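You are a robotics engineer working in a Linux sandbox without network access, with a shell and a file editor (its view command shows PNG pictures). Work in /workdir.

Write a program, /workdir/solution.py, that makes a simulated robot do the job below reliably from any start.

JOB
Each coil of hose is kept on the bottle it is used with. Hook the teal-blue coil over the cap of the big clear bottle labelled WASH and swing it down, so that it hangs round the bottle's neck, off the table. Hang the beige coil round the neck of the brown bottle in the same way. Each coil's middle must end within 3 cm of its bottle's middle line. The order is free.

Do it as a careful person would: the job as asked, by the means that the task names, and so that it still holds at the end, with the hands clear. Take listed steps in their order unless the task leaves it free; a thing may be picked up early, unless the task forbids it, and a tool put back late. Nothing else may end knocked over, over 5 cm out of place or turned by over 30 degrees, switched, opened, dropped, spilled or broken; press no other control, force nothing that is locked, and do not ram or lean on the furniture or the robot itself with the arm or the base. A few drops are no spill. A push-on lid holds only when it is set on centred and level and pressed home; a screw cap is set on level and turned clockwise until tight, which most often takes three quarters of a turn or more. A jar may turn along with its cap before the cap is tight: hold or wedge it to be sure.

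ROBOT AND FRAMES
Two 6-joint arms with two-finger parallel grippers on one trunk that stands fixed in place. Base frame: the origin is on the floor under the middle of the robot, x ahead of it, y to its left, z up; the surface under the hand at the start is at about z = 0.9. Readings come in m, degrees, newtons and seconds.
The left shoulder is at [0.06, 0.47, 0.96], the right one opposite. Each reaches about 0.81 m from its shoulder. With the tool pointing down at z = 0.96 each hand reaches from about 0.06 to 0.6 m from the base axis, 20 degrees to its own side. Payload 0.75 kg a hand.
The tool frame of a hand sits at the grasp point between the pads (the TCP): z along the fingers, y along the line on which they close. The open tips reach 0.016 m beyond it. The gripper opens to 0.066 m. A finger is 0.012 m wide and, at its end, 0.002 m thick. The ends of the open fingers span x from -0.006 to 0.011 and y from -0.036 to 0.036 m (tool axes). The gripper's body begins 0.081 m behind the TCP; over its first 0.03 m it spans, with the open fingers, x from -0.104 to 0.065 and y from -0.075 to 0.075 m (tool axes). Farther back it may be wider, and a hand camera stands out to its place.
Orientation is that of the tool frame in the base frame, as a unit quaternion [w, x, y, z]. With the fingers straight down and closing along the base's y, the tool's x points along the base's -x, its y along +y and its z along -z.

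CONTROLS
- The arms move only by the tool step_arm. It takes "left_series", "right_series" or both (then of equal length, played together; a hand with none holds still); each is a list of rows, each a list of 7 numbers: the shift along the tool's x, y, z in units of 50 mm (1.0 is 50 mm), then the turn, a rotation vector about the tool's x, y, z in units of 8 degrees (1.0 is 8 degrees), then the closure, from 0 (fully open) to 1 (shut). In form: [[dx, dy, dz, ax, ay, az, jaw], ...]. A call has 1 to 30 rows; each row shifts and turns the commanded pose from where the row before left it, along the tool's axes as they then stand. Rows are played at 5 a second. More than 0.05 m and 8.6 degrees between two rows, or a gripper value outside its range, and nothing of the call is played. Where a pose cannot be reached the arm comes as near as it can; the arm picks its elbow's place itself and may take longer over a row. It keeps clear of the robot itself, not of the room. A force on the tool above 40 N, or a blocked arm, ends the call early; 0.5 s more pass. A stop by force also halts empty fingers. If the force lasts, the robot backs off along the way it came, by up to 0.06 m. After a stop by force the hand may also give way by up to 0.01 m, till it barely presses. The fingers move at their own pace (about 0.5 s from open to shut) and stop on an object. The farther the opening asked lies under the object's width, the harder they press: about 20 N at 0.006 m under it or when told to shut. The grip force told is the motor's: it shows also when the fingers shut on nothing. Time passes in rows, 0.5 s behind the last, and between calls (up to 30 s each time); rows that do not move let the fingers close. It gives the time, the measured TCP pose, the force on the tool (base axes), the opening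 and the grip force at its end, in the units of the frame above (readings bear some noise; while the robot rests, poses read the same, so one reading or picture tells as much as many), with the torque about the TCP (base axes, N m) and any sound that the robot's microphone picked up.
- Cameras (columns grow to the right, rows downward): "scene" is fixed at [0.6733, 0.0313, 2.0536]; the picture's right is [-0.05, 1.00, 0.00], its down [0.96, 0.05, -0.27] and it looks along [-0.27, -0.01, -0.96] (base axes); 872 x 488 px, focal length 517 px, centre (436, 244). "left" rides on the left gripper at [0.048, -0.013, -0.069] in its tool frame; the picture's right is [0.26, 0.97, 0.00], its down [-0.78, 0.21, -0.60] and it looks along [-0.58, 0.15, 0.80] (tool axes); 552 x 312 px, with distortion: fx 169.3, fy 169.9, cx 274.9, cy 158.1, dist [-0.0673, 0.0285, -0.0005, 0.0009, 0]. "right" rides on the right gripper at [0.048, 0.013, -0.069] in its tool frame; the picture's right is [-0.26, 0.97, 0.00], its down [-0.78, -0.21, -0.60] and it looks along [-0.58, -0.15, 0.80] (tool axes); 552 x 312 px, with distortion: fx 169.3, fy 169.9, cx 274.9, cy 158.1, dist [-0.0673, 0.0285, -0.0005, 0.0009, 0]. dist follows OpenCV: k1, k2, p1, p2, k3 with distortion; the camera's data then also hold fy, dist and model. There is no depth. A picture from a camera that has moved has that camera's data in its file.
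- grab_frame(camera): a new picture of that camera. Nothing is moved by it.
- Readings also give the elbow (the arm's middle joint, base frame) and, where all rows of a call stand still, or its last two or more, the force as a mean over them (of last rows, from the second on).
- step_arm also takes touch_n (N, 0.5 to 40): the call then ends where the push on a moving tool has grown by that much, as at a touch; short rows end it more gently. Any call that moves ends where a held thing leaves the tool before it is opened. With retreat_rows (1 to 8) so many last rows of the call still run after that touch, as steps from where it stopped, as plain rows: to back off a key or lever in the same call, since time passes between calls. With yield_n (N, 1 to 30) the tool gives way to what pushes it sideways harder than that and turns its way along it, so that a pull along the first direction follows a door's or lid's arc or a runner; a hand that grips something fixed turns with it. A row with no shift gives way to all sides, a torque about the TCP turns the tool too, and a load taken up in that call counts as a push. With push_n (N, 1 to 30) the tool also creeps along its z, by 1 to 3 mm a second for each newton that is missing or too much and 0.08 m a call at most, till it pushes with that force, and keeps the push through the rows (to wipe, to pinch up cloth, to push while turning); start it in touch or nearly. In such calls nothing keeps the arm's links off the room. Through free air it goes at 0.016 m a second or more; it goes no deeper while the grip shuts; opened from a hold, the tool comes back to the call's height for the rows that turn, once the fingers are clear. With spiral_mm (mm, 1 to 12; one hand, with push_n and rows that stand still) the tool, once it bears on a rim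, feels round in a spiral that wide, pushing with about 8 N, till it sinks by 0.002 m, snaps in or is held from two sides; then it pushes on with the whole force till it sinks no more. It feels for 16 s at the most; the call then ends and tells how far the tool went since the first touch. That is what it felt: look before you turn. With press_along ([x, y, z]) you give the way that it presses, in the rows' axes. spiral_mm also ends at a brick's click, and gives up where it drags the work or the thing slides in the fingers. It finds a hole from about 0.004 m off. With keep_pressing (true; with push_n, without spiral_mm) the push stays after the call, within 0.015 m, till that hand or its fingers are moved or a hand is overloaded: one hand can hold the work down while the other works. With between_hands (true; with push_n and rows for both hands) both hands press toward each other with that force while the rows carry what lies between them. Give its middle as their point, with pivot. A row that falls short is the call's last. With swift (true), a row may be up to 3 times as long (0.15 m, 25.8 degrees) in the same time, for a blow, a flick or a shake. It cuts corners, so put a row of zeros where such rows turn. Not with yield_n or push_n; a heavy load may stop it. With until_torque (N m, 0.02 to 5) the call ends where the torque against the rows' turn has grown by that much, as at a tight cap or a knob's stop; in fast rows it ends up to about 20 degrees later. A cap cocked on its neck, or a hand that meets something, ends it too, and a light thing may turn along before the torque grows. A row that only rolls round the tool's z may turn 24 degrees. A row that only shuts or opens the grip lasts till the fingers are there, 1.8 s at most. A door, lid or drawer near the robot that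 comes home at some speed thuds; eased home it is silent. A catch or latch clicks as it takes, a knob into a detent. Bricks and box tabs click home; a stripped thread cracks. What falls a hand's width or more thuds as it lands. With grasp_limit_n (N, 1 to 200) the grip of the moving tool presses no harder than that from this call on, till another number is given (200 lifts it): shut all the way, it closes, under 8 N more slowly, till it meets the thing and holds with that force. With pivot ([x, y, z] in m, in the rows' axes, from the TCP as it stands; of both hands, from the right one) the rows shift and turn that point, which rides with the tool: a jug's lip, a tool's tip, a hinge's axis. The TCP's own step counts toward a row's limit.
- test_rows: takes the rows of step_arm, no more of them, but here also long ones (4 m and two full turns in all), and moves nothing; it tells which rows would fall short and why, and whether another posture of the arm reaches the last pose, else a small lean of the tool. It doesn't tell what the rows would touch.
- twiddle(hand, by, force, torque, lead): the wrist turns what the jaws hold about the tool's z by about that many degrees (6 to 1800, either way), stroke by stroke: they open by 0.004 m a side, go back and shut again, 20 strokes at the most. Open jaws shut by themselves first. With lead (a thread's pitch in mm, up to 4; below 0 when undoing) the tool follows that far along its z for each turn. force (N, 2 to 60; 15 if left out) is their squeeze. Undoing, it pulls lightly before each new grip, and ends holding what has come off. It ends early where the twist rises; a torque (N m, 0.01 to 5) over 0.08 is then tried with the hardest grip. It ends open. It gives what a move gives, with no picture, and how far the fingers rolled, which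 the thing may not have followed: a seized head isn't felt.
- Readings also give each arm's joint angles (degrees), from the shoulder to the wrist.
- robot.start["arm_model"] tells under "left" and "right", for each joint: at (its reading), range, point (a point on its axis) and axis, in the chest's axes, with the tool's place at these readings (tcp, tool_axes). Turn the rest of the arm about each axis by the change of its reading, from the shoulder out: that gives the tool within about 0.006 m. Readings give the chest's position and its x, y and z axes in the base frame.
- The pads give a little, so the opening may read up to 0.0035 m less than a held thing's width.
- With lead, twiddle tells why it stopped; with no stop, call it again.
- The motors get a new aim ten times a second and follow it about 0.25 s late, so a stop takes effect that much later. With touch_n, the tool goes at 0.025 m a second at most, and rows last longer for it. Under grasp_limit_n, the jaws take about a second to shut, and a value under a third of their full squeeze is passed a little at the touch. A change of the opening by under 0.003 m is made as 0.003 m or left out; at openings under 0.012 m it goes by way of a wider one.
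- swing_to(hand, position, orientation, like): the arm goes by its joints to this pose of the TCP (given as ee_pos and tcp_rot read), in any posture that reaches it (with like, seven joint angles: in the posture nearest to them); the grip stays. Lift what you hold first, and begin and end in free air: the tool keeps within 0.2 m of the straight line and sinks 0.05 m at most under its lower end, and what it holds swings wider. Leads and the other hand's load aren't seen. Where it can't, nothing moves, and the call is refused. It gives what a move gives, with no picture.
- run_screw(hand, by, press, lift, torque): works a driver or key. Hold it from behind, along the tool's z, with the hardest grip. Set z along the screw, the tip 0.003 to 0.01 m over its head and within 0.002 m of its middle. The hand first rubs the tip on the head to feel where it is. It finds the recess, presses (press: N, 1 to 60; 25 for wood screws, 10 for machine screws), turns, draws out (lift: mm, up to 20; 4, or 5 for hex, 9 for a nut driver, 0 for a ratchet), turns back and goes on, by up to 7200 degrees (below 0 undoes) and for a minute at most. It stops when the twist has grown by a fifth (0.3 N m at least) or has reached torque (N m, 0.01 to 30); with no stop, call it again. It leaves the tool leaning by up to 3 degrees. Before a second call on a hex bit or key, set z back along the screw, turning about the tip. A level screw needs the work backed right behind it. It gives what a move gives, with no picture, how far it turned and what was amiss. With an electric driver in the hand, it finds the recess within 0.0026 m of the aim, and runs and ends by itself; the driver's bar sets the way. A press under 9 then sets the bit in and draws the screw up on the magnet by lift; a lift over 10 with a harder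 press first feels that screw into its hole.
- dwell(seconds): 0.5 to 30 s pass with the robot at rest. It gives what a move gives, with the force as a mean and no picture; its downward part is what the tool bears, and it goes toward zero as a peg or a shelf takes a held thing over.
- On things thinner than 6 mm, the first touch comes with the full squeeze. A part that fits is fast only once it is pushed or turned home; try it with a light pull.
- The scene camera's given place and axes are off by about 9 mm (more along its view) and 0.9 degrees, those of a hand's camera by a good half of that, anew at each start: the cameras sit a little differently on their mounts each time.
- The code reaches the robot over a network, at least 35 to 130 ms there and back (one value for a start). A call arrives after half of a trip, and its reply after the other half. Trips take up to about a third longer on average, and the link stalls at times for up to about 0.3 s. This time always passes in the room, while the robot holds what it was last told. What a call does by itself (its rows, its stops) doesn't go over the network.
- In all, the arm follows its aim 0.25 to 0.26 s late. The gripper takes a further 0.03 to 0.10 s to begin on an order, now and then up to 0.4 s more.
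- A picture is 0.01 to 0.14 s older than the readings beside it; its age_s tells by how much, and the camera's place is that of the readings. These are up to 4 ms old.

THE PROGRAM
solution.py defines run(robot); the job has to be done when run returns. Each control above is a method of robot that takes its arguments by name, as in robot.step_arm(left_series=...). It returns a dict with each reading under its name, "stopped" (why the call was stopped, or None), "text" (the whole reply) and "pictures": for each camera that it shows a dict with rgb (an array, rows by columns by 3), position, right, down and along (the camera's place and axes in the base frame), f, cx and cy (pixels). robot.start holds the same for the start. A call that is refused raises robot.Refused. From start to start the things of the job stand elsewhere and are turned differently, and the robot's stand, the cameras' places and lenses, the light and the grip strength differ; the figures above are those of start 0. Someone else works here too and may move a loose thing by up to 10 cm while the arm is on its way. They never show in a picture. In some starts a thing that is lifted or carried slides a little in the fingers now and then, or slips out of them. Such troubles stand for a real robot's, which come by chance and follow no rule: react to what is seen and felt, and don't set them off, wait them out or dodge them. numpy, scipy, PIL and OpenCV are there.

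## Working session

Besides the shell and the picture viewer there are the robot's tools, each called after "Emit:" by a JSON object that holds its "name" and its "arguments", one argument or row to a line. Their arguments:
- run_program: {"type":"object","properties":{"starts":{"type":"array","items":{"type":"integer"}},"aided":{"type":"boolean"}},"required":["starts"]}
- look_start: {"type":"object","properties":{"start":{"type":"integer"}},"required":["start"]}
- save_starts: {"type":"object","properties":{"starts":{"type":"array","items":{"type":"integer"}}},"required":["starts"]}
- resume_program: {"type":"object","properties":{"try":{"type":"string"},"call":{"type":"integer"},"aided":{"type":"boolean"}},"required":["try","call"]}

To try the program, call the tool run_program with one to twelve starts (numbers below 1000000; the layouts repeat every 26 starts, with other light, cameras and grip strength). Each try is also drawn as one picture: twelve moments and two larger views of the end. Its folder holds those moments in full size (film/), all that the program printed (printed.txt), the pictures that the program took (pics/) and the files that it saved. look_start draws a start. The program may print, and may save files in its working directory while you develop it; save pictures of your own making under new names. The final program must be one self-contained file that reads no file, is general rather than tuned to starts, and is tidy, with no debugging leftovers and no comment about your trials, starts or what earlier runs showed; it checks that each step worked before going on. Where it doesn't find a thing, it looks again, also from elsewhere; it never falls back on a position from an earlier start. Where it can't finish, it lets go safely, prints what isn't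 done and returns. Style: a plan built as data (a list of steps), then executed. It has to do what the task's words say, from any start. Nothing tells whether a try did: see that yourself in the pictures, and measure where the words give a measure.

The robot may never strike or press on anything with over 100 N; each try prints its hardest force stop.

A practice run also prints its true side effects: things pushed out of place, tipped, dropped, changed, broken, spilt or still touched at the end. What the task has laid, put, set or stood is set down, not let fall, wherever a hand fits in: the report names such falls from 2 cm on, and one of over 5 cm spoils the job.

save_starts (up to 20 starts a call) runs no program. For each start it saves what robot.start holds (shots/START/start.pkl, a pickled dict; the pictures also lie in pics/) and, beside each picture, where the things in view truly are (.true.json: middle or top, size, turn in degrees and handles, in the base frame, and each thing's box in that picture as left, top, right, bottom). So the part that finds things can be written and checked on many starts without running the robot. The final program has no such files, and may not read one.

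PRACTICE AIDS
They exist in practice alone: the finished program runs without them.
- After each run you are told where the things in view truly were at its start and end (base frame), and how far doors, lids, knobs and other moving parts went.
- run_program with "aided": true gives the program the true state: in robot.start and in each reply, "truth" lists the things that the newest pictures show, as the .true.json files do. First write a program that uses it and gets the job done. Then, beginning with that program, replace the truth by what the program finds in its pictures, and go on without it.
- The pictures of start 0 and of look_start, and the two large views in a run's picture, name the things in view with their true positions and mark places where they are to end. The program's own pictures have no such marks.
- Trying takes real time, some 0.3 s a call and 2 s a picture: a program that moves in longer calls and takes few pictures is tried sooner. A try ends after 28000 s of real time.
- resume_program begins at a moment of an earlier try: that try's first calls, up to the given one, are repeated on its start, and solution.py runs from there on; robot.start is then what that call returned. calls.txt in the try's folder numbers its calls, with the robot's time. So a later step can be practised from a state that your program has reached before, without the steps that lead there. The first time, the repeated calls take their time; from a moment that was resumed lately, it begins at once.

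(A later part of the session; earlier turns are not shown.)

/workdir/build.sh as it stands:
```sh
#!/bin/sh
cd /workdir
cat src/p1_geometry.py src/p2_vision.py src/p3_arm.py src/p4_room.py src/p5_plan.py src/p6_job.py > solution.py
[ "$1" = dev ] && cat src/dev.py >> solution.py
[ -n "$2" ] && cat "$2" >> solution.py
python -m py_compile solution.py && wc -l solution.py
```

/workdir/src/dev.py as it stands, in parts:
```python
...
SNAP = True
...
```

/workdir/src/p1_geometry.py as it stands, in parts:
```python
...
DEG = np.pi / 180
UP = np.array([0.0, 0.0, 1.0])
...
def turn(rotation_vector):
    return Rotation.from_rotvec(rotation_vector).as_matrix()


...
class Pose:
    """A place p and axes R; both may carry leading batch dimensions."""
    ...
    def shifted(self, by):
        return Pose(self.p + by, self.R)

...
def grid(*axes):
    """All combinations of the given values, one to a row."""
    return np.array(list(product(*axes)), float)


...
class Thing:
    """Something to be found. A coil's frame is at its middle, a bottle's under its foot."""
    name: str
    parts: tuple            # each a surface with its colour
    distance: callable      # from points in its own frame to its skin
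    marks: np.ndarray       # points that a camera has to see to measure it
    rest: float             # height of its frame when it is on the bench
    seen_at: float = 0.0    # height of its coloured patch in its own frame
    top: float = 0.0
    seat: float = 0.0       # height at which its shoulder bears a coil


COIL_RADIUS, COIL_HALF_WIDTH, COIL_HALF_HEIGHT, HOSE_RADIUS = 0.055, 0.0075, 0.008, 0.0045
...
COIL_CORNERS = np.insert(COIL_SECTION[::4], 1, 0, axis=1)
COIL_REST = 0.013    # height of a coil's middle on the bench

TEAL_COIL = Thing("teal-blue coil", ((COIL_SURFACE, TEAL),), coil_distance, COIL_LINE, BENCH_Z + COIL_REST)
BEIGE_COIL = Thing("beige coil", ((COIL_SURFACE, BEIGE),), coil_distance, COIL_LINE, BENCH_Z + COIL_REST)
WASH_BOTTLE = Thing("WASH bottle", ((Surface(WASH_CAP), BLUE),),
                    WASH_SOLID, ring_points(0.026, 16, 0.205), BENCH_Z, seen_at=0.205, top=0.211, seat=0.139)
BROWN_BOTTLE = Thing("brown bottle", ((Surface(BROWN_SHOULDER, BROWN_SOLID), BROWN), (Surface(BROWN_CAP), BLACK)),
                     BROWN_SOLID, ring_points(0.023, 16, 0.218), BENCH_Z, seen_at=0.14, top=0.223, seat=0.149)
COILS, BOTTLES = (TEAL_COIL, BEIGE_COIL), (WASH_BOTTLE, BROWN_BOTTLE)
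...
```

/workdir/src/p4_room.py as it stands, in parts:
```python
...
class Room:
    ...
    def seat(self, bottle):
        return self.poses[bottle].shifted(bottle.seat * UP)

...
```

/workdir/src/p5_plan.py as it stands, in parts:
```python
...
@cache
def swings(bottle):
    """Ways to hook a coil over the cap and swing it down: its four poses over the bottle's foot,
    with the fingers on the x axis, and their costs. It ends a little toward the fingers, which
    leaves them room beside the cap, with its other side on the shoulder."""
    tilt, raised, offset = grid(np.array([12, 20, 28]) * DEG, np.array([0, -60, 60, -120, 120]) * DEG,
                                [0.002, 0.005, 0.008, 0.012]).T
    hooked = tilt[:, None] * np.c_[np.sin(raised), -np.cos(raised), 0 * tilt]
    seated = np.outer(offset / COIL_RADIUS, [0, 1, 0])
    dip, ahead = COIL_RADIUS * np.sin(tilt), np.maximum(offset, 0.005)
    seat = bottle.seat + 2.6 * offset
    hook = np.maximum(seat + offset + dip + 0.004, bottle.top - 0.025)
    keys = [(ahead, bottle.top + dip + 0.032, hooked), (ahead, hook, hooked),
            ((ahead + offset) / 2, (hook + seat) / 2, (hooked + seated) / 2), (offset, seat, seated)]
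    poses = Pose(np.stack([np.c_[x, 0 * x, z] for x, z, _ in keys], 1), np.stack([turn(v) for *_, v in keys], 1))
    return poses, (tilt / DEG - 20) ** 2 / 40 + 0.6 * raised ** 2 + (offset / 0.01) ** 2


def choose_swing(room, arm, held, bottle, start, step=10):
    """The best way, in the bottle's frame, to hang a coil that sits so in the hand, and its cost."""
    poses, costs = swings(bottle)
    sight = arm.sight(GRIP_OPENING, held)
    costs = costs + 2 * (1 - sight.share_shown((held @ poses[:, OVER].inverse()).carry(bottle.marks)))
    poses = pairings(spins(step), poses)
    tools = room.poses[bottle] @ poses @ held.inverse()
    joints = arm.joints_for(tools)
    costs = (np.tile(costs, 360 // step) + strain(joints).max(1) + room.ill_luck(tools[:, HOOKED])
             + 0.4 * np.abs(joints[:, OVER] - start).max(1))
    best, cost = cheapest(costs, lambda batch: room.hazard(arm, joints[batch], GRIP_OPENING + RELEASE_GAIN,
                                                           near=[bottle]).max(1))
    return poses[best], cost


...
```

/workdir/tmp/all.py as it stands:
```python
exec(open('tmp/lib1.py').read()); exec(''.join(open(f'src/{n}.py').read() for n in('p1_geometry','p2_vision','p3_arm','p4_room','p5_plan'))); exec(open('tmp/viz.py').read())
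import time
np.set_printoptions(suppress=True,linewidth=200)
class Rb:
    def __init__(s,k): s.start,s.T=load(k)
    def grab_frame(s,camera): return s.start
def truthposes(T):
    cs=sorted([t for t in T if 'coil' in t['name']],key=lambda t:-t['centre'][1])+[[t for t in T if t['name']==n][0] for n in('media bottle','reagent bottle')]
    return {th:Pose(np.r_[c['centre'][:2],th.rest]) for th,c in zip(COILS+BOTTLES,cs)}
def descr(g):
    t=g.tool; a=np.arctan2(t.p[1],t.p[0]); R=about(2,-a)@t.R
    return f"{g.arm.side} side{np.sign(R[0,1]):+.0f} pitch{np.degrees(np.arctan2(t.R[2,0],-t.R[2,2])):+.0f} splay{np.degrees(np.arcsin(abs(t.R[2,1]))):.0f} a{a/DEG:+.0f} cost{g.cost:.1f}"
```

```bash
cd /workdir; grep -v "call \|move miss" runs/015_start132/dev.txt | cut -c1-200 | sed -n 1,62p;  for r in runs/015_*; do echo $r; grep -h "SNAP\|SETBACK" $r/dev.txt | cut -c1-140 | sed 's/| bottle.*//' | uniq | head -6; done
```

```text
mounts [[-11.1, -0.3, 9.7], [-0.7, 3.0, 4.5]]
== find teal-blue coil t=0 cpu=0
    pic1 scene WASH bottle: score 1.00 (sup 1.00 shown 1.00 n 37) at [0.305, 0.128, 1.099] lean 0.1 ERR [10.3, -1.8, 0.1] truetilt 0
    pic1 scene brown bottle: score 0.94 (sup 0.94 shown 1.00 n 67) at [0.328, -0.188, 1.113] lean 0.3 ERR [9.1, -2.5, -0.1] truetilt 0
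    pic1 scene teal-blue coil: score 0.93 (sup 0.93 shown 1.00 n 117) at [0.629, 0.185, 0.913] lean 0.1 ERR [14.6, -4.2, -0.1] truetilt 0
    pic1 scene beige coil: score 0.98 (sup 0.98 shown 1.00 n 120) at [0.481, -0.27, 0.913] lean 0.6 ERR [10.9, -3.6, 0.4] truetilt 0
== gauge teal-blue coil t=0 cpu=1
    pic2 left WASH bottle: score 1.00 (sup 1.00 shown 1.00 n 55) at [0.288, 0.136, 1.099] lean 1.3 ERR [-7.3, 5.9, 0.5] truetilt 0
    pic3 scene aim by WASH bottle: True score 1.00 (sup 1.00 shown 1.00 n 37) turn [0.47 1.06 0.06]
== approach teal-blue coil t=5.2 cpu=1
    grasp left side+1 pitch+32 splay0 a-107 cost0.8 hangs True
    pic4 scene teal-blue coil: score 0.10 (sup 0.13 shown 1.00 n 15) NOT FOUND
    pic5 left teal-blue coil: score 0.78 (sup 0.96 shown 0.66 n 198) at [0.611, 0.194, 0.909] lean 5.0 ERR [-3.2, 5.0, -3.8] truetilt 0
      level -> skew [3.5 2.8 2.2] lift -1.1
    pic6 scene aim by teal-blue coil: False score 0.44 (sup 1.00 shown 0.19 n 25) turn [0. 0. 0.]
== take teal-blue coil t=17.1 cpu=4
    pic7 left teal-blue coil: score 0.69 (sup 0.95 shown 0.53 n 170) at [0.615, 0.196, 0.915] lean 2.6 ERR [1.0, 7.4, 1.8] truetilt 0
      level -> skew [4.2 5.3 2.8] lift -4.2
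    pic8 scene aim by teal-blue coil: False score 0.40 (sup 1.00 shown 0.16 n 25) turn [0. 0. 0.]
== lift teal-blue coil t=27.9 cpu=4
    pic9 in hand: score 0.47 (sup 0.92 shown 0.26 n 82) at [0.616, 0.194, 0.936] lean 2.8 ERR [2.3, 4.6, -1.5] truetilt 0 change [-1.0, 3.6, 0.3] [-1.4  2.4 -0.2] pinch [51.3, 0.0, 4.2]
    pic10 scene aim by teal-blue coil: False score 0.43 (sup 1.00 shown 0.19 n 27) turn [0. 0. 0.]
== carry teal-blue coil t=31.8 cpu=4
    swing cost 2.9 tilt 20 up [0.34 0.  ] off 12
    pic11 in hand: score 0.51 (sup 0.98 shown 0.28 n 90) at [0.255, 0.129, 1.169] lean 5.5 ERR [1.7, 6.6, -0.6] truetilt 11 change [-4.6, 1.0, 2.9] [ 3.3 -0.5  3.2] pinch [50.2, -0.0, 8.7]
    pic12 scene aim by teal-blue coil: False score 0.50 (sup 0.86 shown 0.34 n 49) turn [0. 0. 0.]
    pic12 scene WASH bottle: score 0.94 (sup 0.94 shown 1.00 n 87) at [0.298, 0.143, 1.099] lean 0.7 ERR [2.7, 12.5, 0.4] truetilt 0
    REL believed [-42.9, -14.0, 70.4] true [-42.0, -8.0, 70.0] RELERR [-0.9, -6.0, 0.4] aimed False in_view True
== poise teal-blue coil t=39.7 cpu=5
    swing cost 2.7 tilt 20 up [0.34 0.  ] off 12
    pic13 in hand: score 0.50 (sup 0.96 shown 0.28 n 88) at [0.3, 0.131, 1.161] lean 20.2 ERR [1.5, 7.4, -0.5] truetilt 26 change [-0.2, -0.4, -1.0] [ 0.7 -0.   0.8] pinch [50.7, -0.0, 7.9]
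    pic14 scene aim by teal-blue coil: False score 0.41 (sup 1.00 shown 0.17 n 26) turn [0. 0. 0.]
    pic14 scene WASH bottle: score 0.00 (sup 0.00 shown 0.00 n 0) NOT FOUND
    REL believed [4.4, -10.8, 62.5] true [3.0, -6.0, 63.0] RELERR [1.4, -4.8, -0.5] aimed False in_view False
== hook teal-blue coil t=42.9 cpu=6
    pic15 in hand: score 0.50 (sup 0.95 shown 0.28 n 89) at [0.298, 0.131, 1.106] lean 21.1 ERR [1.1, 8.4, -0.4] truetilt 27 change [0.5, -0.1, -0.2] [-0.9 -0.6 -0.5] pinch [50.8, -0.0, 7.0]
    REL believed [3.0, -10.7, 6.6] true [2.0, -7.0, 7.0] RELERR [1.0, -3.7, -0.4] aimed False in_view False
== swing_down teal-blue coil t=47.6 cpu=6
    SNAP swing_down WASH bottle along 4 aside 0 z 172 tilt 6 | plan 12 z 170 tilt 13 | bottle [0.295, 0.13, 1.004]
== let_go teal-blue coil t=53.9 cpu=6
    SNAP let_go WASH bottle along -1 aside 0 z 17 tilt 0 | plan 12 z 170 tilt 13 | bottle [0.295, 0.13, 1.004]
== park teal-blue coil t=60.2 cpu=6
== verify teal-blue coil t=69.7 cpu=7
== find teal-blue coil t=69.7 cpu=7
    pic18 scene teal-blue coil: score 0.54 (sup 0.54 shown 1.00 n 71) at [0.285, 0.137, 0.913] lean 0.0 ERR [-10.0, 6.5, -3.9] truetilt 0
!! SETBACK the teal-blue coil does not hang on the WASH bottle
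== back_off teal-blue coil t=69.7 cpu=7
== park teal-blue coil t=71.3 cpu=7
== find teal-blue coil t=71.3 cpu=7
== gauge teal-blue coil t=71.3 cpu=7
== approach teal-blue coil t=71.3 cpu=7
!! SETBACK no hand can get at the teal-blue coil
== back_off teal-blue coil t=71.3 cpu=8
== park teal-blue coil t=73.0 cpu=8
== find teal-blue coil t=73.0 cpu=8
== gauge teal-blue coil t=73.0 cpu=8
== approach teal-blue coil t=73.0 cpu=8
!! SETBACK no hand can get at the teal-blue coil
== back_off teal-blue coil t=73.0 cpu=8
== park teal-blue coil t=73.0 cpu=8
== find teal-blue coil t=73.0 cpu=8
== gauge teal-blue coil t=73.0 cpu=9
runs/015_start132
    SNAP swing_down WASH bottle along 4 aside 0 z 172 tilt 6 | plan 12 z 170 tilt 13 
    SNAP let_go WASH bottle along -1 aside 0 z 17 tilt 0 | plan 12 z 170 tilt 13 
!! SETBACK the teal-blue coil does not hang on the WASH bottle
!! SETBACK no hand can get at the teal-blue coil
    SNAP swing_down brown bottle along 4 aside 2 z 169 tilt 8 | plan 8 z 170 tilt 8 
    SNAP let_go brown bottle along 4 aside 1 z 155 tilt 10 | plan 8 z 170 tilt 8 
runs/015_start134
    SNAP swing_down WASH bottle along 14 aside 1 z 170 tilt 11 | plan 12 z 170 tilt 13 
    SNAP let_go WASH bottle along 13 aside -4 z 146 tilt 29 | plan 12 z 170 tilt 13 
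    SNAP swing_down brown bottle along 10 aside 4 z 179 tilt 13 | plan 12 z 180 tilt 13 
    SNAP let_go brown bottle along 10 aside 3 z 158 tilt 23 | plan 12 z 180 tilt 13 
runs/015_start135
    SNAP swing_down WASH bottle along 0 aside 2 z 152 tilt 9 | plan 8 z 160 tilt 8 
    SNAP let_go WASH bottle along 4 aside 1 z 137 tilt 13 | plan 8 z 160 tilt 8 
    SNAP swing_down brown bottle along 12 aside -1 z 180 tilt 11 | plan 12 z 180 tilt 13 
    SNAP let_go brown bottle along 10 aside -1 z 158 tilt 24 | plan 12 z 180 tilt 13 
runs/015_start143
    SNAP swing_down WASH bottle along 13 aside 4 z 169 tilt 12 | plan 12 z 170 tilt 13 
    SNAP let_go WASH bottle along 11 aside 3 z 144 tilt 26 | plan 12 z 170 tilt 13 
    SNAP swing_down brown bottle along 2 aside -3 z 161 tilt 6 | plan 8 z 170 tilt 8 
    SNAP let_go brown bottle along 3 aside -2 z 155 tilt 9 | plan 8 z 170 tilt 8 
runs/015_start146
    SNAP swing_down WASH bottle along 13 aside 4 z 173 tilt 15 | plan 12 z 170 tilt 13 
    SNAP let_go WASH bottle along 12 aside 3 z 149 tilt 22 | plan 12 z 170 tilt 13 
    SNAP swing_down brown bottle along 4 aside 3 z 168 tilt 7 | plan 8 z 170 tilt 8 
    SNAP let_go brown bottle along 4 aside 2 z 155 tilt 13 | plan 8 z 170 tilt 8 
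runs/015_start147
    SNAP swing_down WASH bottle along 15 aside 4 z 176 tilt 11 | plan 12 z 170 tilt 13 
    SNAP let_go WASH bottle along 13 aside 3 z 144 tilt 30 | plan 12 z 170 tilt 13 
    SNAP swing_down brown bottle along 7 aside 3 z 170 tilt 5 | plan 8 z 170 tilt 8 
    SNAP let_go brown bottle along 5 aside 2 z 154 tilt 14 | plan 8 z 170 tilt 8 
runs/015_start148
    SNAP swing_down WASH bottle along 13 aside 0 z 171 tilt 15 | plan 12 z 170 tilt 13 
    SNAP let_go WASH bottle along 13 aside 1 z 148 tilt 25 | plan 12 z 170 tilt 13 
    SNAP swing_down brown bottle along 2 aside -3 z 168 tilt 7 | plan 8 z 170 tilt 8 
    SNAP let_go brown bottle along 3 aside -1 z 156 tilt 11 | plan 8 z 170 tilt 8 
runs/015_start149
    SNAP swing_down WASH bottle along 16 aside 2 z 171 tilt 12 | plan 12 z 170 tilt 13 
    SNAP let_go WASH bottle along 13 aside 2 z 146 tilt 31 | plan 12 z 170 tilt 13 
    SNAP swing_down brown bottle along 8 aside 1 z 175 tilt 11 | plan 12 z 180 tilt 13 
    SNAP let_go brown bottle along 6 aside 1 z 155 tilt 15 | plan 12 z 180 tilt 13 
runs/015_start150
    SNAP swing_down WASH bottle along 14 aside -2 z 168 tilt 15 | plan 12 z 170 tilt 13 
    SNAP let_go WASH bottle along 13 aside -1 z 148 tilt 25 | plan 12 z 170 tilt 13 
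    SNAP swing_down brown bottle along 11 aside -3 z 180 tilt 15 | plan 12 z 180 tilt 13 
    SNAP let_go brown bottle along 9 aside -2 z 158 tilt 23 | plan 12 z 180 tilt 13 
runs/015_start151
    SNAP swing_down WASH bottle along 11 aside -4 z 172 tilt 12 | plan 12 z 170 tilt 13 
    SNAP let_go WASH bottle along 9 aside -4 z 144 tilt 25 | plan 12 z 170 tilt 13 
    SNAP swing_down brown bottle along 7 aside -2 z 166 tilt 7 | plan 8 z 170 tilt 8 
    SNAP let_go brown bottle along 5 aside -1 z 156 tilt 13 | plan 8 z 170 tilt 8 
runs/015_start152
    SNAP swing_down WASH bottle along 14 aside -3 z 171 tilt 14 | plan 12 z 170 tilt 13 
    SNAP let_go WASH bottle along 13 aside -2 z 146 tilt 29 | plan 12 z 170 tilt 13 
    SNAP swing_down brown bottle along 6 aside -2 z 179 tilt 11 | plan 8 z 170 tilt 8 
    SNAP let_go brown bottle along 5 aside -0 z 154 tilt 14 | plan 8 z 170 tilt 8 
runs/015_start155
    SNAP swing_down WASH bottle along 10 aside -1 z 164 tilt 15 | plan 12 z 170 tilt 13 
    SNAP let_go WASH bottle along 7 aside -2 z 141 tilt 21 | plan 12 z 170 tilt 13 
    SNAP swing_down brown bottle along 12 aside 5 z 183 tilt 12 | plan 12 z 180 tilt 13 
    SNAP let_go brown bottle along 9 aside 4 z 157 tilt 26 | plan 12 z 180 tilt 13 
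```

View /workdir/runs/015_start132/film.png

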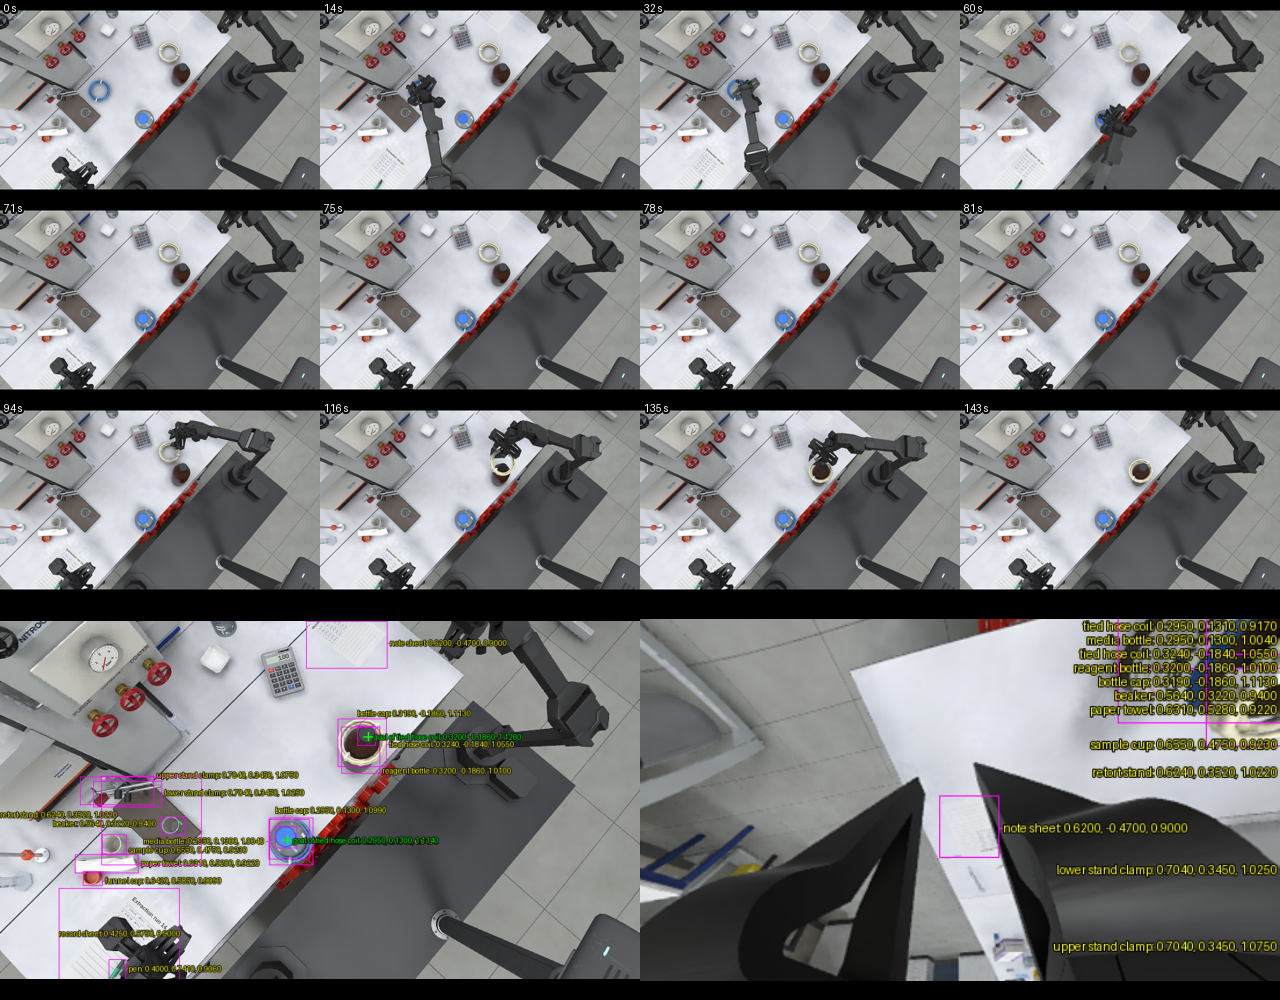

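```bash
cd /workdir; python3 - <<'E'
p='src/p1_geometry.py'; s=open(p).read()
s=s.replace("    seat: float = 0.0       # height at which its shoulder bears a coil\n","    ledge: float = 0.0      # height of a hung coil's high side, which lies on its shoulder by the neck\n")
s=s.replace("seat=0.139","ledge=0.173").replace("seat=0.149","ledge=0.185")
s=s.replace("COIL_REST = 0.013    # height of a coil's middle on the bench\n","""COIL_REST = 0.013       # height of a coil's middle on the bench
LEDGE_RADIUS = 0.035    # from a bottle's middle line to a hung coil's high side
HANGING_TILT = 30 * DEG
""")
open(p,'w').write(s)
p='src/p4_room.py'; s=open(p).read()
s=s.replace("return self.poses[bottle].shifted(bottle.seat * UP)","return self.poses[bottle].shifted((bottle.ledge - COIL_RADIUS * np.sin(HANGING_TILT)) * UP)")
open(p,'w').write(s)
p='src/p5_plan.py'; s=open(p).read()
a=s.index("@cache\ndef swings"); b=s.index("def choose_swing")
s=s[:a]+'''@cache
def swings(bottle):
    """Ways to hook a coil over the cap and swing it down: its four poses over the bottle's foot,
    with the fingers on the x axis, and their costs. It ends with its far side lodged by the neck and
    the fingers' side low: let go level and centred, a coil could slide down over the whole bottle."""
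    tilt, raised, droop = (grid([12, 20, 28], [0, -60, 60, -120, 120], [6, 12, 18, 24]) * DEG).T
    hooked = tilt[:, None] * np.c_[np.sin(raised), -np.cos(raised), 0 * tilt]
    seated = np.outer(droop, [0, 1, 0])
    dip, ahead = COIL_RADIUS * np.sin(tilt), np.full(len(tilt), 0.009)
    offset, seat = COIL_RADIUS * np.cos(droop) - LEDGE_RADIUS, bottle.ledge + 0.001 - COIL_RADIUS * np.sin(droop)
    hook = bottle.ledge + dip + 0.003
    keys = [(ahead, bottle.top + dip + 0.032, hooked), (ahead, hook, hooked),
            ((ahead + offset) / 2, (hook + seat) / 2, (hooked + seated) / 2), (offset, seat, seated)]
    poses = Pose(np.stack([np.c_[x, 0 * x, z] for x, z, _ in keys], 1), np.stack([turn(v) for *_, v in keys], 1))
    return poses, (tilt / DEG - 20) ** 2 / 40 + 0.6 * raised ** 2 + (droop / DEG - 18) ** 2 / 80


'''+s[b:]
open(p,'w').write(s)
E
grep -n "\.seat\b" src/*.py; cat tmp/smoke.py
```

```text
src/p4_room.py:71:        return [self.seat(bottle) for bottle in BOTTLES if bottle in self.poses and thing in COILS]
src/p4_room.py:76:        offset = self.poses[coil].p - self.seat(bottle).p
src/p6_job.py:177:        self.room.poses[coil] = self.room.seat(bottle)
exec(open('tmp/all.py').read()); exec(open('src/p6_job.py').read())
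import sys
for k in map(int,sys.argv[1:]):
    t0=time.time()
    rb=Rb(k); job=Job(rb); room=job.room; room.survey(); T=truthposes(rb.T)
    out=[f"{k:2d} lost={[t.name for t in room.lost]} err="+" ".join(f"{length(room.poses[t].p-T[t].p)*1000:.0f}" for t in room.poses)]
    room.poses=dict(T); room.lost=set(); room.depths=np.percentile([p.p[0] for p in T.values()],[0,100])
    try:
        bottle=WASH_BOTTLE
        cap=room.poses[bottle].p+bottle.top*UP; arm=min(job.arms,key=lambda arm:length(cap-arm.shoulder))
        x,y,_=outward=unit((cap-arm.shoulder)*[1,1,0]); around=Pose(cap+0.06*(UP-outward),about(2,np.arctan2(y,x))@about(1,np.pi))
        j=vantage(room,arm,bottle,around,0.025); route(room,arm,arm.home,j); out.append(f"gauge {arm.side} {np.round(j/DEG)}")
    except Setback as e: out.append("GAUGE!! "+str(e))
    for coil,bottle in PAIRS:
        try:
            g=choose_grasp(room,coil,bottle); arm=g.arm; s=descr(g)+f" hangs={g.hangs}"
            class A(Arm):
                opening=GRASP_OPENING
            arm.__class__=A
            tool=room.poses[coil]@g.tool; jh=arm.joints_for(tool.shifted(HOVER*UP)); route(room,arm,arm.home,jh,[coil])
            A.opening=GRIP_OPENING; arm.hold(coil,g.held); r2=room.without(coil); jl=arm.joints_for(tool.shifted(LIFT*UP))
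            if g.hangs:
                sw,c=choose_swing(r2,arm,g.held,bottle,jl); s+=f" swing {c:.1f}"
                over=r2.poses[bottle]@sw[OVER]@g.held.inverse(); jv=vantage(r2,arm,bottle,over,0.01); route(r2,arm,jl,jv); route(r2,arm,jv,arm.joints_for(over),[bottle])
                room.poses[coil]=room.seat(bottle)
            else:
                b=choose_berth(r2,g,bottle); route(r2,arm,jl,arm.joints_for(b.shifted(HOVER*UP))); room.poses[coil]=aloft(b@g.held); s+=f" berth {room.poses[coil].p.round(3)}"
                arm.hold(None,None); g=choose_grasp(room,coil,bottle); s+=" then "+descr(g)+f" hangs={g.hangs}"
            out.append(s)
        except Setback as e: out.append(coil.name+"!! "+str(e))
        for a in job.arms: a.hold(None,None); a.__class__=Arm
    print(" | ".join(out),f"{time.time()-t0:.0f}s",flush=True)
```

```bash
cd /workdir; (python3 tmp/smoke.py $(seq 0 12) > tmp/s1.txt &  python3 tmp/smoke.py $(seq 13 25) > tmp/s2.txt; wait); cat tmp/s1.txt tmp/s2.txt | sed 's/lost=\[\] //; s/gauge [a-z]* \[[^]]*\] | //' | cut -c1-230
```

```text
 0 err=23 22 26 23 | left side+1 pitch+39 splay20 a-172 cost9.9 hangs=False berth [0.421 0.457 0.934] then left side-1 pitch+32 splay0 a-113 cost0.5 hangs=True | right side+1 pitch+24 splay0 a-66 cost0.4 hangs=True swing 1.0 11s
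 1 err=5 6 10 7 | left side+1 pitch+39 splay0 a-147 cost1.3 hangs=True swing 1.2 | right side-1 pitch+24 splay0 a-174 cost0.4 hangs=True swing 2.0 10s
 2 err=29 29 35 29 | left side+1 pitch+32 splay0 a-107 cost1.0 hangs=True swing 1.2 | right side+1 pitch+15 splay0 a-45 cost0.3 hangs=True swing 0.9 11s
 3 err=24 22 26 15 | left side-1 pitch+39 splay0 a+87 cost3.5 hangs=True swing 1.6 | right side-1 pitch+39 splay0 a+97 cost1.1 hangs=True swing 2.3 11s
 4 err=9 10 10 13 | left side+1 pitch+32 splay0 a-147 cost0.7 hangs=True swing 1.3 | right side+1 pitch+15 splay0 a-45 cost0.3 hangs=True swing 1.1 10s
 5 err=11 11 13 13 | left side+1 pitch+32 splay0 a-177 cost0.6 hangs=True swing 0.8 | right side-1 pitch+24 splay0 a+156 cost0.5 hangs=True swing 2.4 12s
 6 err=21 22 19 23 | left side-1 pitch+39 splay0 a+127 cost2.1 hangs=True swing 1.7 | right side+1 pitch+39 splay0 a-7 cost1.1 hangs=True swing 3.2 11s
 7 err=9 12 12 14 | left side+1 pitch+32 splay0 a-147 cost0.8 hangs=True swing 1.3 | right side+1 pitch+32 splay0 a-27 cost1.0 hangs=True swing 1.3 11s
 8 err=4 5 6 7 | left side+1 pitch+24 splay0 a+164 cost0.4 hangs=True swing 0.9 | right side+1 pitch+32 splay0 a+13 cost0.6 hangs=True swing 1.4 12s
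 9 err=19 22 21 26 | left side-1 pitch+24 splay0 a+46 cost0.5 hangs=True swing 1.0 | right side+1 pitch+24 splay0 a-56 cost0.3 hangs=True swing 1.1 11s
10 err=16 25 21 29 | left side+1 pitch+32 splay0 a-147 cost0.7 hangs=True swing 0.8 | right side+1 pitch+32 splay0 a+33 cost0.6 hangs=True swing 1.8 12s
11 err=26 28 23 27 | left side+1 pitch+39 splay0 a-107 cost1.7 hangs=True swing 1.6 | right side+1 pitch+39 splay0 a-97 cost1.1 hangs=True swing 3.0 11s
12 err=31 33 35 37 | left side-1 pitch+32 splay0 a+67 cost0.7 hangs=True swing 1.5 | right side-1 pitch+32 splay0 a+157 cost0.7 hangs=True swing 2.0 10s
13 err=15 6 15 10 | left side+1 pitch+32 splay0 a-167 cost0.6 hangs=True swing 1.1 | right side+1 pitch+32 splay0 a-47 cost0.5 hangs=True swing 1.3 11s
14 err=4 9 7 13 | left side+1 pitch+39 splay0 a+163 cost1.6 hangs=True swing 1.3 | right side-1 pitch+32 splay0 a-133 cost0.7 hangs=True swing 3.0 9s
15 err=10 10 11 11 | left side-1 pitch+32 splay0 a+107 cost1.0 hangs=True swing 2.8 | right side+1 pitch+32 splay0 a+23 cost0.6 hangs=True swing 2.3 11s
16 err=25 29 31 34 | left side+1 pitch+32 splay0 a-147 cost0.5 hangs=True swing 1.2 | right side-1 pitch+32 splay0 a-103 cost0.5 hangs=True swing 1.6 10s
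17 err=16 19 19 21 | right side+1 pitch+32 splay0 a-97 cost1.0 hangs=True swing 2.6 | right side+1 pitch+32 splay0 a-67 cost1.0 hangs=True swing 1.3 12s
18 err=11 8 12 8 | left side+1 pitch+32 splay0 a+143 cost0.7 hangs=True swing 0.8 | right side+1 pitch+32 splay0 a+43 cost0.6 hangs=True swing 1.7 12s
19 err=7 8 12 12 | left side+1 pitch+24 splay0 a-156 cost0.4 hangs=True swing 1.3 | right side+1 pitch+24 splay0 a-46 cost0.3 hangs=True swing 1.7 11s
20 err=6 4 5 5 | left side+1 pitch+39 splay0 a-167 cost1.1 hangs=True swing 0.9 | right side-1 pitch+24 splay0 a+106 cost0.3 hangs=True swing 0.7 11s
21 err=13 12 18 12 | left side+1 pitch+24 splay0 a+104 cost0.4 hangs=True swing 2.3 | right side+1 pitch+24 splay0 a-56 cost0.4 hangs=True swing 1.3 11s
22 err=5 6 5 8 | left side+1 pitch+32 splay0 a+163 cost0.7 hangs=True swing 1.1 | right side-1 pitch+32 splay0 a-133 cost0.6 hangs=True swing 2.0 11s
23 err=8 11 14 12 | left side+1 pitch+39 splay0 a-147 cost1.0 hangs=True swing 0.8 | right side-1 pitch+32 splay0 a-143 cost0.7 hangs=True swing 3.3 11s
24 err=30 30 39 35 | left side+1 pitch+39 splay0 a-167 cost1.6 hangs=True swing 1.2 | right side-1 pitch+32 splay0 a+157 cost0.7 hangs=True swing 2.1 10s
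25 err=17 13 22 16 | left side+1 pitch+32 splay0 a+173 cost0.7 hangs=True swing 0.9 | right side+1 pitch+15 splay0 a-55 cost0.3 hangs=True swing 0.9 12s
```

```bash
cd /workdir; ./build.sh dev; cat > tmp/snap.sh <<'E'
#!/bin/sh
for r in "$@"; do echo $r; grep -h "SNAP\|SETBACK\|Traceback\|FAULT" $r/dev.txt | sed 's/| bottle.*//; s/ bottle along/ al/; s/SNAP //' | cut -c1-150 | uniq | head -${N:-8}; done
E
chmod +x tmp/snap.sh
```

```text
1550 solution.py
```

Emit:
{"name": "run_program", "arguments": {
  "starts": [132,135,66,11],
  "aided": true
}}

```text
start 132: the program ran to its end; ended at 125 s after 87 calls; force stops 0; side effects: none; picture: runs/016_start132/film.png
truly, at the start (base frame, m): tied hose coil middle [0.614, 0.189, 0.913], turned 121.0 degrees; media bottle middle [0.295, 0.13, 1.004], turned 107.0 degrees; tied hose coil middle [0.47, -0.266, 0.913], turned -155.0 degrees; reagent bottle middle [0.32, -0.186, 1.01], turned 1.0 degrees; bottle cap middle [0.319, -0.186, 1.113], turned 1.0 degrees; bottle cap middle [0.295, 0.13, 1.099], turned 107.0 degrees; record sheet middle [0.425, 0.675, 0.9], its own corners [[0.522, 0.829, 0.9], [0.312, 0.818, 0.9], [0.328, 0.521, 0.9], [0.538, 0.532, 0.9]], 100% lying open; beaker middle [0.564, 0.322, 0.94], turned -150.0 degrees; pen middle [0.4, 0.741, 0.906], turned -170.0 degrees; note sheet middle [0.62, -0.47, 0.9], its own corners [[0.51, -0.404, 0.9], [0.52, -0.551, 0.9], [0.73, -0.536, 0.9], [0.72, -0.389, 0.9]], 100% lying open; paper towel middle [0.631, 0.528, 0.922], its own corners [[0.578, 0.488, 0.9], [0.584, 0.46, 0.947], [0.691, 0.581, 0.942], [0.686, 0.595, 0.908]], 24% lying open; sample cup middle [0.655, 0.475, 0.923], turned -90.0 degrees; retort stand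 middle [0.624, 0.352, 1.022], turned -90.0 degrees; upper stand clamp middle [0.704, 0.345, 1.075], slid to -0.0 (shut 0.0, open 0.06); funnel cap middle [0.642, 0.585, 0.909], turned -90.0 degrees; lower stand clamp middle [0.704, 0.345, 1.025], slid to -0.0 (shut -0.07, open 0.01)
truly, at the end (base frame, m): tied hose coil middle [0.295, 0.12, 1.044], turned 134.0 degrees; media bottle middle [0.295, 0.13, 1.004], turned 107.0 degrees; tied hose coil middle [0.334, -0.188, 1.056], turned -104.0 degrees; reagent bottle middle [0.32, -0.186, 1.01], turned 1.0 degrees; bottle cap middle [0.319, -0.186, 1.113], turned 1.0 degrees; bottle cap middle [0.295, 0.13, 1.099], turned 107.0 degrees; record sheet middle [0.425, 0.675, 0.9], its own corners [[0.522, 0.829, 0.9], [0.312, 0.818, 0.9], [0.328, 0.521, 0.9], [0.538, 0.532, 0.9]], 100% lying open; beaker middle [0.564, 0.322, 0.94], turned -150.0 degrees; pen middle [0.4, 0.741, 0.906], turned -170.0 degrees; note sheet middle [0.62, -0.47, 0.9], its own corners [[0.51, -0.404, 0.9], [0.52, -0.551, 0.9], [0.73, -0.536, 0.9], [0.72, -0.389, 0.9]], 100% lying open; paper towel middle [0.631, 0.528, 0.922], its own corners [[0.578, 0.488, 0.9], [0.584, 0.46, 0.947], [0.691, 0.581, 0.942], [0.686, 0.595, 0.908]], 24% lying open; sample cup middle [0.655, 0.475, 0.923], turned -90.0 degrees; retort stand middle [0.624, 0.352, 1.022], turned -90.0 degrees; upper stand clamp middle [0.704, 0.345, 1.075], slid to -0.0 (shut 0.0, open 0.06); funnel cap middle [0.642, 0.585, 0.909], turned -90.0 degrees; lower stand clamp middle [0.704, 0.345, 1.025], slid to -0.0 (shut -0.07, open 0.01)
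truly, parts that move: upper stand clamp slides from 0 (shut) to 60 (open) mm: -0 at the start, -0 to -0 on the way, -0 at the end; lower stand clamp slides from -70 (shut) to 10 (open) mm: -0 at the start, -0 to -0 on the way, -0 at the end; evaporator valve turns from 0 (shut) to 180 (open) degrees: 180 at the start, 180 to 180 on the way, 180 at the end; purge valve turns from 0 (shut) to 180 (open) degrees: 180 at the start, 180 to 180 on the way, 180 at the end; coater valve turns from 0 (shut) to 180 (open) degrees: 180 at the start, 180 to 180 on the way, 180 at the end
Done: the teal-blue coil hangs on the WASH bottle, 9 mm from its middle line.
Done: the beige coil hangs on the brown bottle, 14 mm from its middle line.

start 135: the program ran to its end; ended at 120 s after 86 calls; force stops 0; side effects: none; picture: runs/016_start135/film.png
truly, at the start (base frame, m): tied hose coil middle [0.514, 0.201, 0.913], turned -173.0 degrees; media bottle middle [0.344, 0.111, 1.004], turned -62.0 degrees; tied hose coil middle [0.445, -0.228, 0.913], turned 152.0 degrees; reagent bottle middle [0.422, -0.064, 1.01], turned -25.0 degrees; beaker middle [0.564, 0.372, 0.94], turned -150.0 degrees; bottle cap middle [0.344, 0.111, 1.099], turned -62.0 degrees; record sheet middle [0.425, 0.725, 0.9], its own corners [[0.522, 0.879, 0.9], [0.312, 0.868, 0.9], [0.328, 0.571, 0.9], [0.538, 0.582, 0.9]], 100% lying open; note sheet middle [0.62, -0.42, 0.9], its own corners [[0.51, -0.354, 0.9], [0.52, -0.501, 0.9], [0.73, -0.486, 0.9], [0.72, -0.339, 0.9]], 100% lying open; retort stand middle [0.624, 0.402, 1.022], turned -90.0 degrees; upper stand clamp middle [0.704, 0.395, 1.075], slid to -0.0 (shut 0.0, open 0.06); paper towel middle [0.631,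 0.578, 0.922], its own corners [[0.578, 0.538, 0.9], [0.584, 0.51, 0.947], [0.691, 0.631, 0.942], [0.686, 0.645, 0.908]], 24% lying open; pen middle [0.4, 0.791, 0.906], turned -170.0 degrees; bottle cap middle [0.421, -0.064, 1.113], turned -25.0 degrees; sample cup middle [0.655, 0.525, 0.923], turned -90.0 degrees; lower stand clamp middle [0.704, 0.395, 1.025], slid to -0.0 (shut -0.07, open 0.01)
truly, at the end (base frame, m): tied hose coil middle [0.329, 0.112, 1.046], turned 179.0 degrees; media bottle middle [0.343, 0.112, 1.004], turned -62.0 degrees; tied hose coil middle [0.408, -0.067, 1.058], turned 93.0 degrees; reagent bottle middle [0.421, -0.064, 1.01], turned -25.0 degrees; beaker middle [0.564, 0.372, 0.94], turned -150.0 degrees; bottle cap middle [0.343, 0.112, 1.099], turned -62.0 degrees; record sheet middle [0.425, 0.725, 0.9], its own corners [[0.522, 0.879, 0.9], [0.312, 0.868, 0.9], [0.328, 0.571, 0.9], [0.538, 0.582, 0.9]], 100% lying open; note sheet middle [0.62, -0.42, 0.9], its own corners [[0.51, -0.354, 0.9], [0.52, -0.501, 0.9], [0.73, -0.486, 0.9], [0.72, -0.339, 0.9]], 100% lying open; retort stand middle [0.624, 0.402, 1.022], turned -90.0 degrees; bottle cap middle [0.42, -0.064, 1.113], turned -25.0 degrees; lower stand clamp middle [0.704, 0.395, 1.025], slid to -0.0 (shut -0.07, open 0.01)
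truly, parts that move: upper stand clamp slides from 0 (shut) to 60 (open) mm: -0 at the start, -0 to -0 on the way, -0 at the end; lower stand clamp slides from -70 (shut) to 10 (open) mm: -0 at the start, -0 to -0 on the way, -0 at the end; coater valve turns from 0 (shut) to 180 (open) degrees: 180 at the start, 180 to 180 on the way, 180 at the end
Done: the teal-blue coil hangs on the WASH bottle, 11 mm from its middle line.
Done: the beige coil hangs on the brown bottle, 12 mm from its middle line.

start 66: the program ran to its end; ended at 119 s after 87 calls; force stops 0; side effects: none; picture: runs/016_start66/film.png
truly, at the start (base frame, m): tied hose coil middle [0.566, 0.132, 0.913], turned -173.0 degrees; media bottle middle [0.375, 0.159, 1.004], turned -178.0 degrees; tied hose coil middle [0.469, -0.238, 0.913], turned 150.0 degrees; reagent bottle middle [0.478, -0.036, 1.01], turned 29.0 degrees; bottle cap middle [0.375, 0.159, 1.099], turned -178.0 degrees; beaker middle [0.614, 0.372, 0.94], turned -150.0 degrees; record sheet middle [0.475, 0.725, 0.9], its own corners [[0.572, 0.879, 0.9], [0.362, 0.868, 0.9], [0.378, 0.571, 0.9], [0.588, 0.582, 0.9]], 100% lying open; pen middle [0.45, 0.791, 0.906], turned -170.0 degrees
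truly, at the end (base frame, m): tied hose coil middle [0.363, 0.157, 1.045], turned -150.0 degrees; media bottle middle [0.375, 0.159, 1.004], turned -178.0 degrees; tied hose coil middle [0.466, -0.027, 1.057], turned 85.0 degrees; reagent bottle middle [0.478, -0.035, 1.01], turned 29.0 degrees; bottle cap middle [0.375, 0.159, 1.099], turned -178.0 degrees; beaker middle [0.614, 0.372, 0.94], turned -150.0 degrees; record sheet middle [0.475, 0.725, 0.9], its own corners [[0.572, 0.879, 0.9], [0.362, 0.868, 0.9], [0.378, 0.571, 0.9], [0.588, 0.582, 0.9]], 100% lying open
truly, parts that move: coater valve turns from 0 (shut) to 180 (open) degrees: 180 at the start, 180 to 180 on the way, 180 at the end; upper stand clamp slides from 0 (shut) to 60 (open) mm: -0 at the start, -0 to -0 on the way, -0 at the end; lower stand clamp slides from -70 (shut) to 10 (open) mm: -0 at the start, -0 to -0 on the way, -0 at the end
Done: the teal-blue coil hangs on the WASH bottle, 11 mm from its middle line.
Done: the beige coil hangs on the brown bottle, 14 mm from its middle line.

start 11: the program ran to its end; ended at 133 s after 98 calls; force stops 0; side effects: none; picture: runs/016_start11/film.png
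truly, at the start (base frame, m): tied hose coil middle [0.651, 0.192, 0.913], turned 175.0 degrees; media bottle middle [0.502, 0.292, 1.004], turned -152.0 degrees; tied hose coil middle [0.58, -0.164, 0.913], turned 97.0 degrees; reagent bottle middle [0.441, 0.012, 1.01], turned -2.0 degrees; bottle cap middle [0.502, 0.292, 1.099], turned -152.0 degrees; beaker middle [0.664, 0.472, 0.94], turned -150.0 degrees
truly, at the end (base frame, m): tied hose coil middle [0.503, 0.278, 1.046], turned -168.0 degrees; media bottle middle [0.502, 0.292, 1.004], turned -152.0 degrees; tied hose coil middle [0.428, 0.02, 1.057], turned 68.0 degrees; reagent bottle middle [0.441, 0.012, 1.01], turned -2.0 degrees; bottle cap middle [0.502, 0.292, 1.099], turned -152.0 degrees; beaker middle [0.664, 0.472, 0.94], turned -150.0 degrees
truly, parts that move: upper stand clamp slides from 0 (shut) to 60 (open) mm: -0 at the start, -0 to -0 on the way, -0 at the end; purge valve turns from 0 (shut) to 180 (open) degrees: 180 at the start, 180 to 180 on the way, 180 at the end; evaporator valve turns from 0 (shut) to 180 (open) degrees: 180 at the start, 180 to 180 on the way, 180 at the end; coater valve turns from 0 (shut) to 180 (open) degrees: 180 at the start, 180 to 180 on the way, 180 at the end; lower stand clamp slides from -70 (shut) to 10 (open) mm: -0 at the start, -0 to -0 on the way, -0 at the end
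Done: the teal-blue coil hangs on the WASH bottle, 14 mm from its middle line.
Done: the beige coil hangs on the brown bottle, 14 mm from its middle line.
```

```bash
cd /workdir; tmp/snap.sh runs/016_*; grep -h "pic.*scene.*NOT FOUND\|aim by.*False" runs/015_*/dev.txt runs/016_*/dev.txt | wc -l; grep -c "REL .*aimed False" runs/01[456]_*/dev.txt | grep -v ":0"
```

```text
runs/016_start11
    swing_down WASH al 13 aside -0 z 155 tilt 19 | plan 17 z 157 tilt 18 
    let_go WASH al 14 aside -1 z 146 tilt 29 | plan 17 z 157 tilt 18 
    swing_down brown al 17 aside -7 z 177 tilt 19 | plan 17 z 169 tilt 18 
    let_go brown al 14 aside -6 z 157 tilt 34 | plan 17 z 169 tilt 18 
runs/016_start132
    swing_down WASH al 11 aside -1 z 159 tilt 11 | plan 17 z 157 tilt 18 
    let_go WASH al 10 aside 0 z 144 tilt 25 | plan 17 z 157 tilt 18 
    swing_down brown al 15 aside 0 z 168 tilt 18 | plan 17 z 169 tilt 18 
    let_go brown al 14 aside -2 z 156 tilt 33 | plan 17 z 169 tilt 18 
runs/016_start135
    swing_down WASH al 15 aside 0 z 154 tilt 19 | plan 17 z 157 tilt 18 
    let_go WASH al 14 aside 0 z 146 tilt 28 | plan 17 z 157 tilt 18 
    swing_down brown al 15 aside 3 z 168 tilt 20 | plan 17 z 169 tilt 18 
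    let_go brown al 13 aside 3 z 158 tilt 31 | plan 17 z 169 tilt 18 
runs/016_start66
    swing_down WASH al 13 aside -0 z 154 tilt 17 | plan 17 z 157 tilt 18 
    let_go WASH al 12 aside -0 z 145 tilt 27 | plan 17 z 157 tilt 18 
    swing_down brown al 13 aside -2 z 172 tilt 13 | plan 17 z 169 tilt 18 
    let_go brown al 14 aside -3 z 157 tilt 33 | plan 17 z 169 tilt 18 
39
runs/014_start112/dev.txt:1
runs/014_start116/dev.txt:1
runs/015_start132/dev.txt:3
runs/015_start134/dev.txt:2
runs/015_start135/dev.txt:1
runs/015_start146/dev.txt:3
runs/015_start155/dev.txt:2
runs/016_start11/dev.txt:3
runs/016_start132/dev.txt:3
runs/016_start135/dev.txt:3
runs/016_start66/dev.txt:1
```

```bash
cd /workdir; for r in runs/01[456]_*; do awk -v r=$r '/^== /{s=$2} /REL /{ if (s=="poise") print r, $0}' $r/dev.txt; done | sed 's/REL believed.*RELERR//; s/runs\///' | grep -v "True in_view True" | cut -c1-100;  for r in runs/01[456]_*; do awk -v r=$r '/^== /{s=$2} /pic.* (WASH|brown) bottle: /{ if (s=="poise") print r, $0}' $r/dev.txt; done | sed 's/runs\///; s/at \[.*\] lean//' | cut -c1-150
```

```text
014_start112      [2.4, 1.9, 1.5] aimed True in_view False
014_start112      [-0.6, 0.1, 0.3] aimed True in_view False
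014_start113      [1.4, 0.4, 0.7] aimed True in_view False
014_start114      [-1.5, 1.5, -2.3] aimed True in_view False
014_start66      [1.5, 1.2, 0.2] aimed True in_view False
015_start132      [1.4, -4.8, -0.5] aimed False in_view False
015_start134      [-3.3, -3.3, 1.3] aimed False in_view False
015_start143      [0.1, -0.1, -3.0] aimed True in_view False
015_start146      [1.2, -3.1, 1.1] aimed False in_view False
015_start149      [3.0, -1.3, 1.7] aimed True in_view False
015_start155      [-1.4, -3.5, 1.9] aimed False in_view False
016_start11      [-2.5, -8.5, -4.5] aimed False in_view False
016_start132      [1.6, -2.9, -0.1] aimed False in_view False
016_start135      [1.7, 1.3, -2.1] aimed False in_view True
016_start66      [-1.9, 1.0, 0.5] aimed True in_view False
014_start112     pic14 scene WASH bottle: score 0.29 (sup 1.00 shown 0.23 n 12) NOT FOUND
014_start112     pic30 scene brown bottle: score 0.39 (sup 1.00 shown 0.15 n 20) NOT FOUND
014_start113     pic14 scene WASH bottle: score 0.25 (sup 1.00 shown 0.21 n 11) NOT FOUND
014_start114     pic30 scene brown bottle: score 0.21 (sup 0.42 shown 0.46 n 15) NOT FOUND
014_start114     pic30 scene brown bottle: score 0.54 (sup 0.86 shown 0.39 n 48)  2.1 ERR [10.5, 0.6, -1.4] truetilt 0
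014_start66     pic14 scene WASH bottle: score 0.09 (sup 1.00 shown 0.06 n 7) NOT FOUND
015_start132     pic14 scene WASH bottle: score 0.00 (sup 0.00 shown 0.00 n 0) NOT FOUND
015_start134     pic30 scene brown bottle: score 0.01 (sup 0.04 shown 0.99 n 3) NOT FOUND
015_start143     pic14 scene WASH bottle: score 0.19 (sup 1.00 shown 0.17 n 9) NOT FOUND
015_start146     pic30 scene brown bottle: score 0.18 (sup 0.52 shown 0.27 n 13) NOT FOUND
015_start149     pic30 scene brown bottle: score 0.10 (sup 0.41 shown 0.31 n 9) NOT FOUND
015_start155     pic30 scene brown bottle: score 0.11 (sup 0.16 shown 1.00 n 14) NOT FOUND
016_start11     pic30 scene brown bottle: score 0.40 (sup 0.59 shown 0.47 n 20) NOT FOUND
016_start11     pic30 scene brown bottle: score 0.00 (sup 0.00 shown 0.18 n 0) NOT FOUND
016_start132     pic14 scene WASH bottle: score 0.00 (sup 0.00 shown 0.03 n 0) NOT FOUND
016_start66     pic14 scene WASH bottle: score 0.34 (sup 1.00 shown 0.24 n 14) NOT FOUND
```

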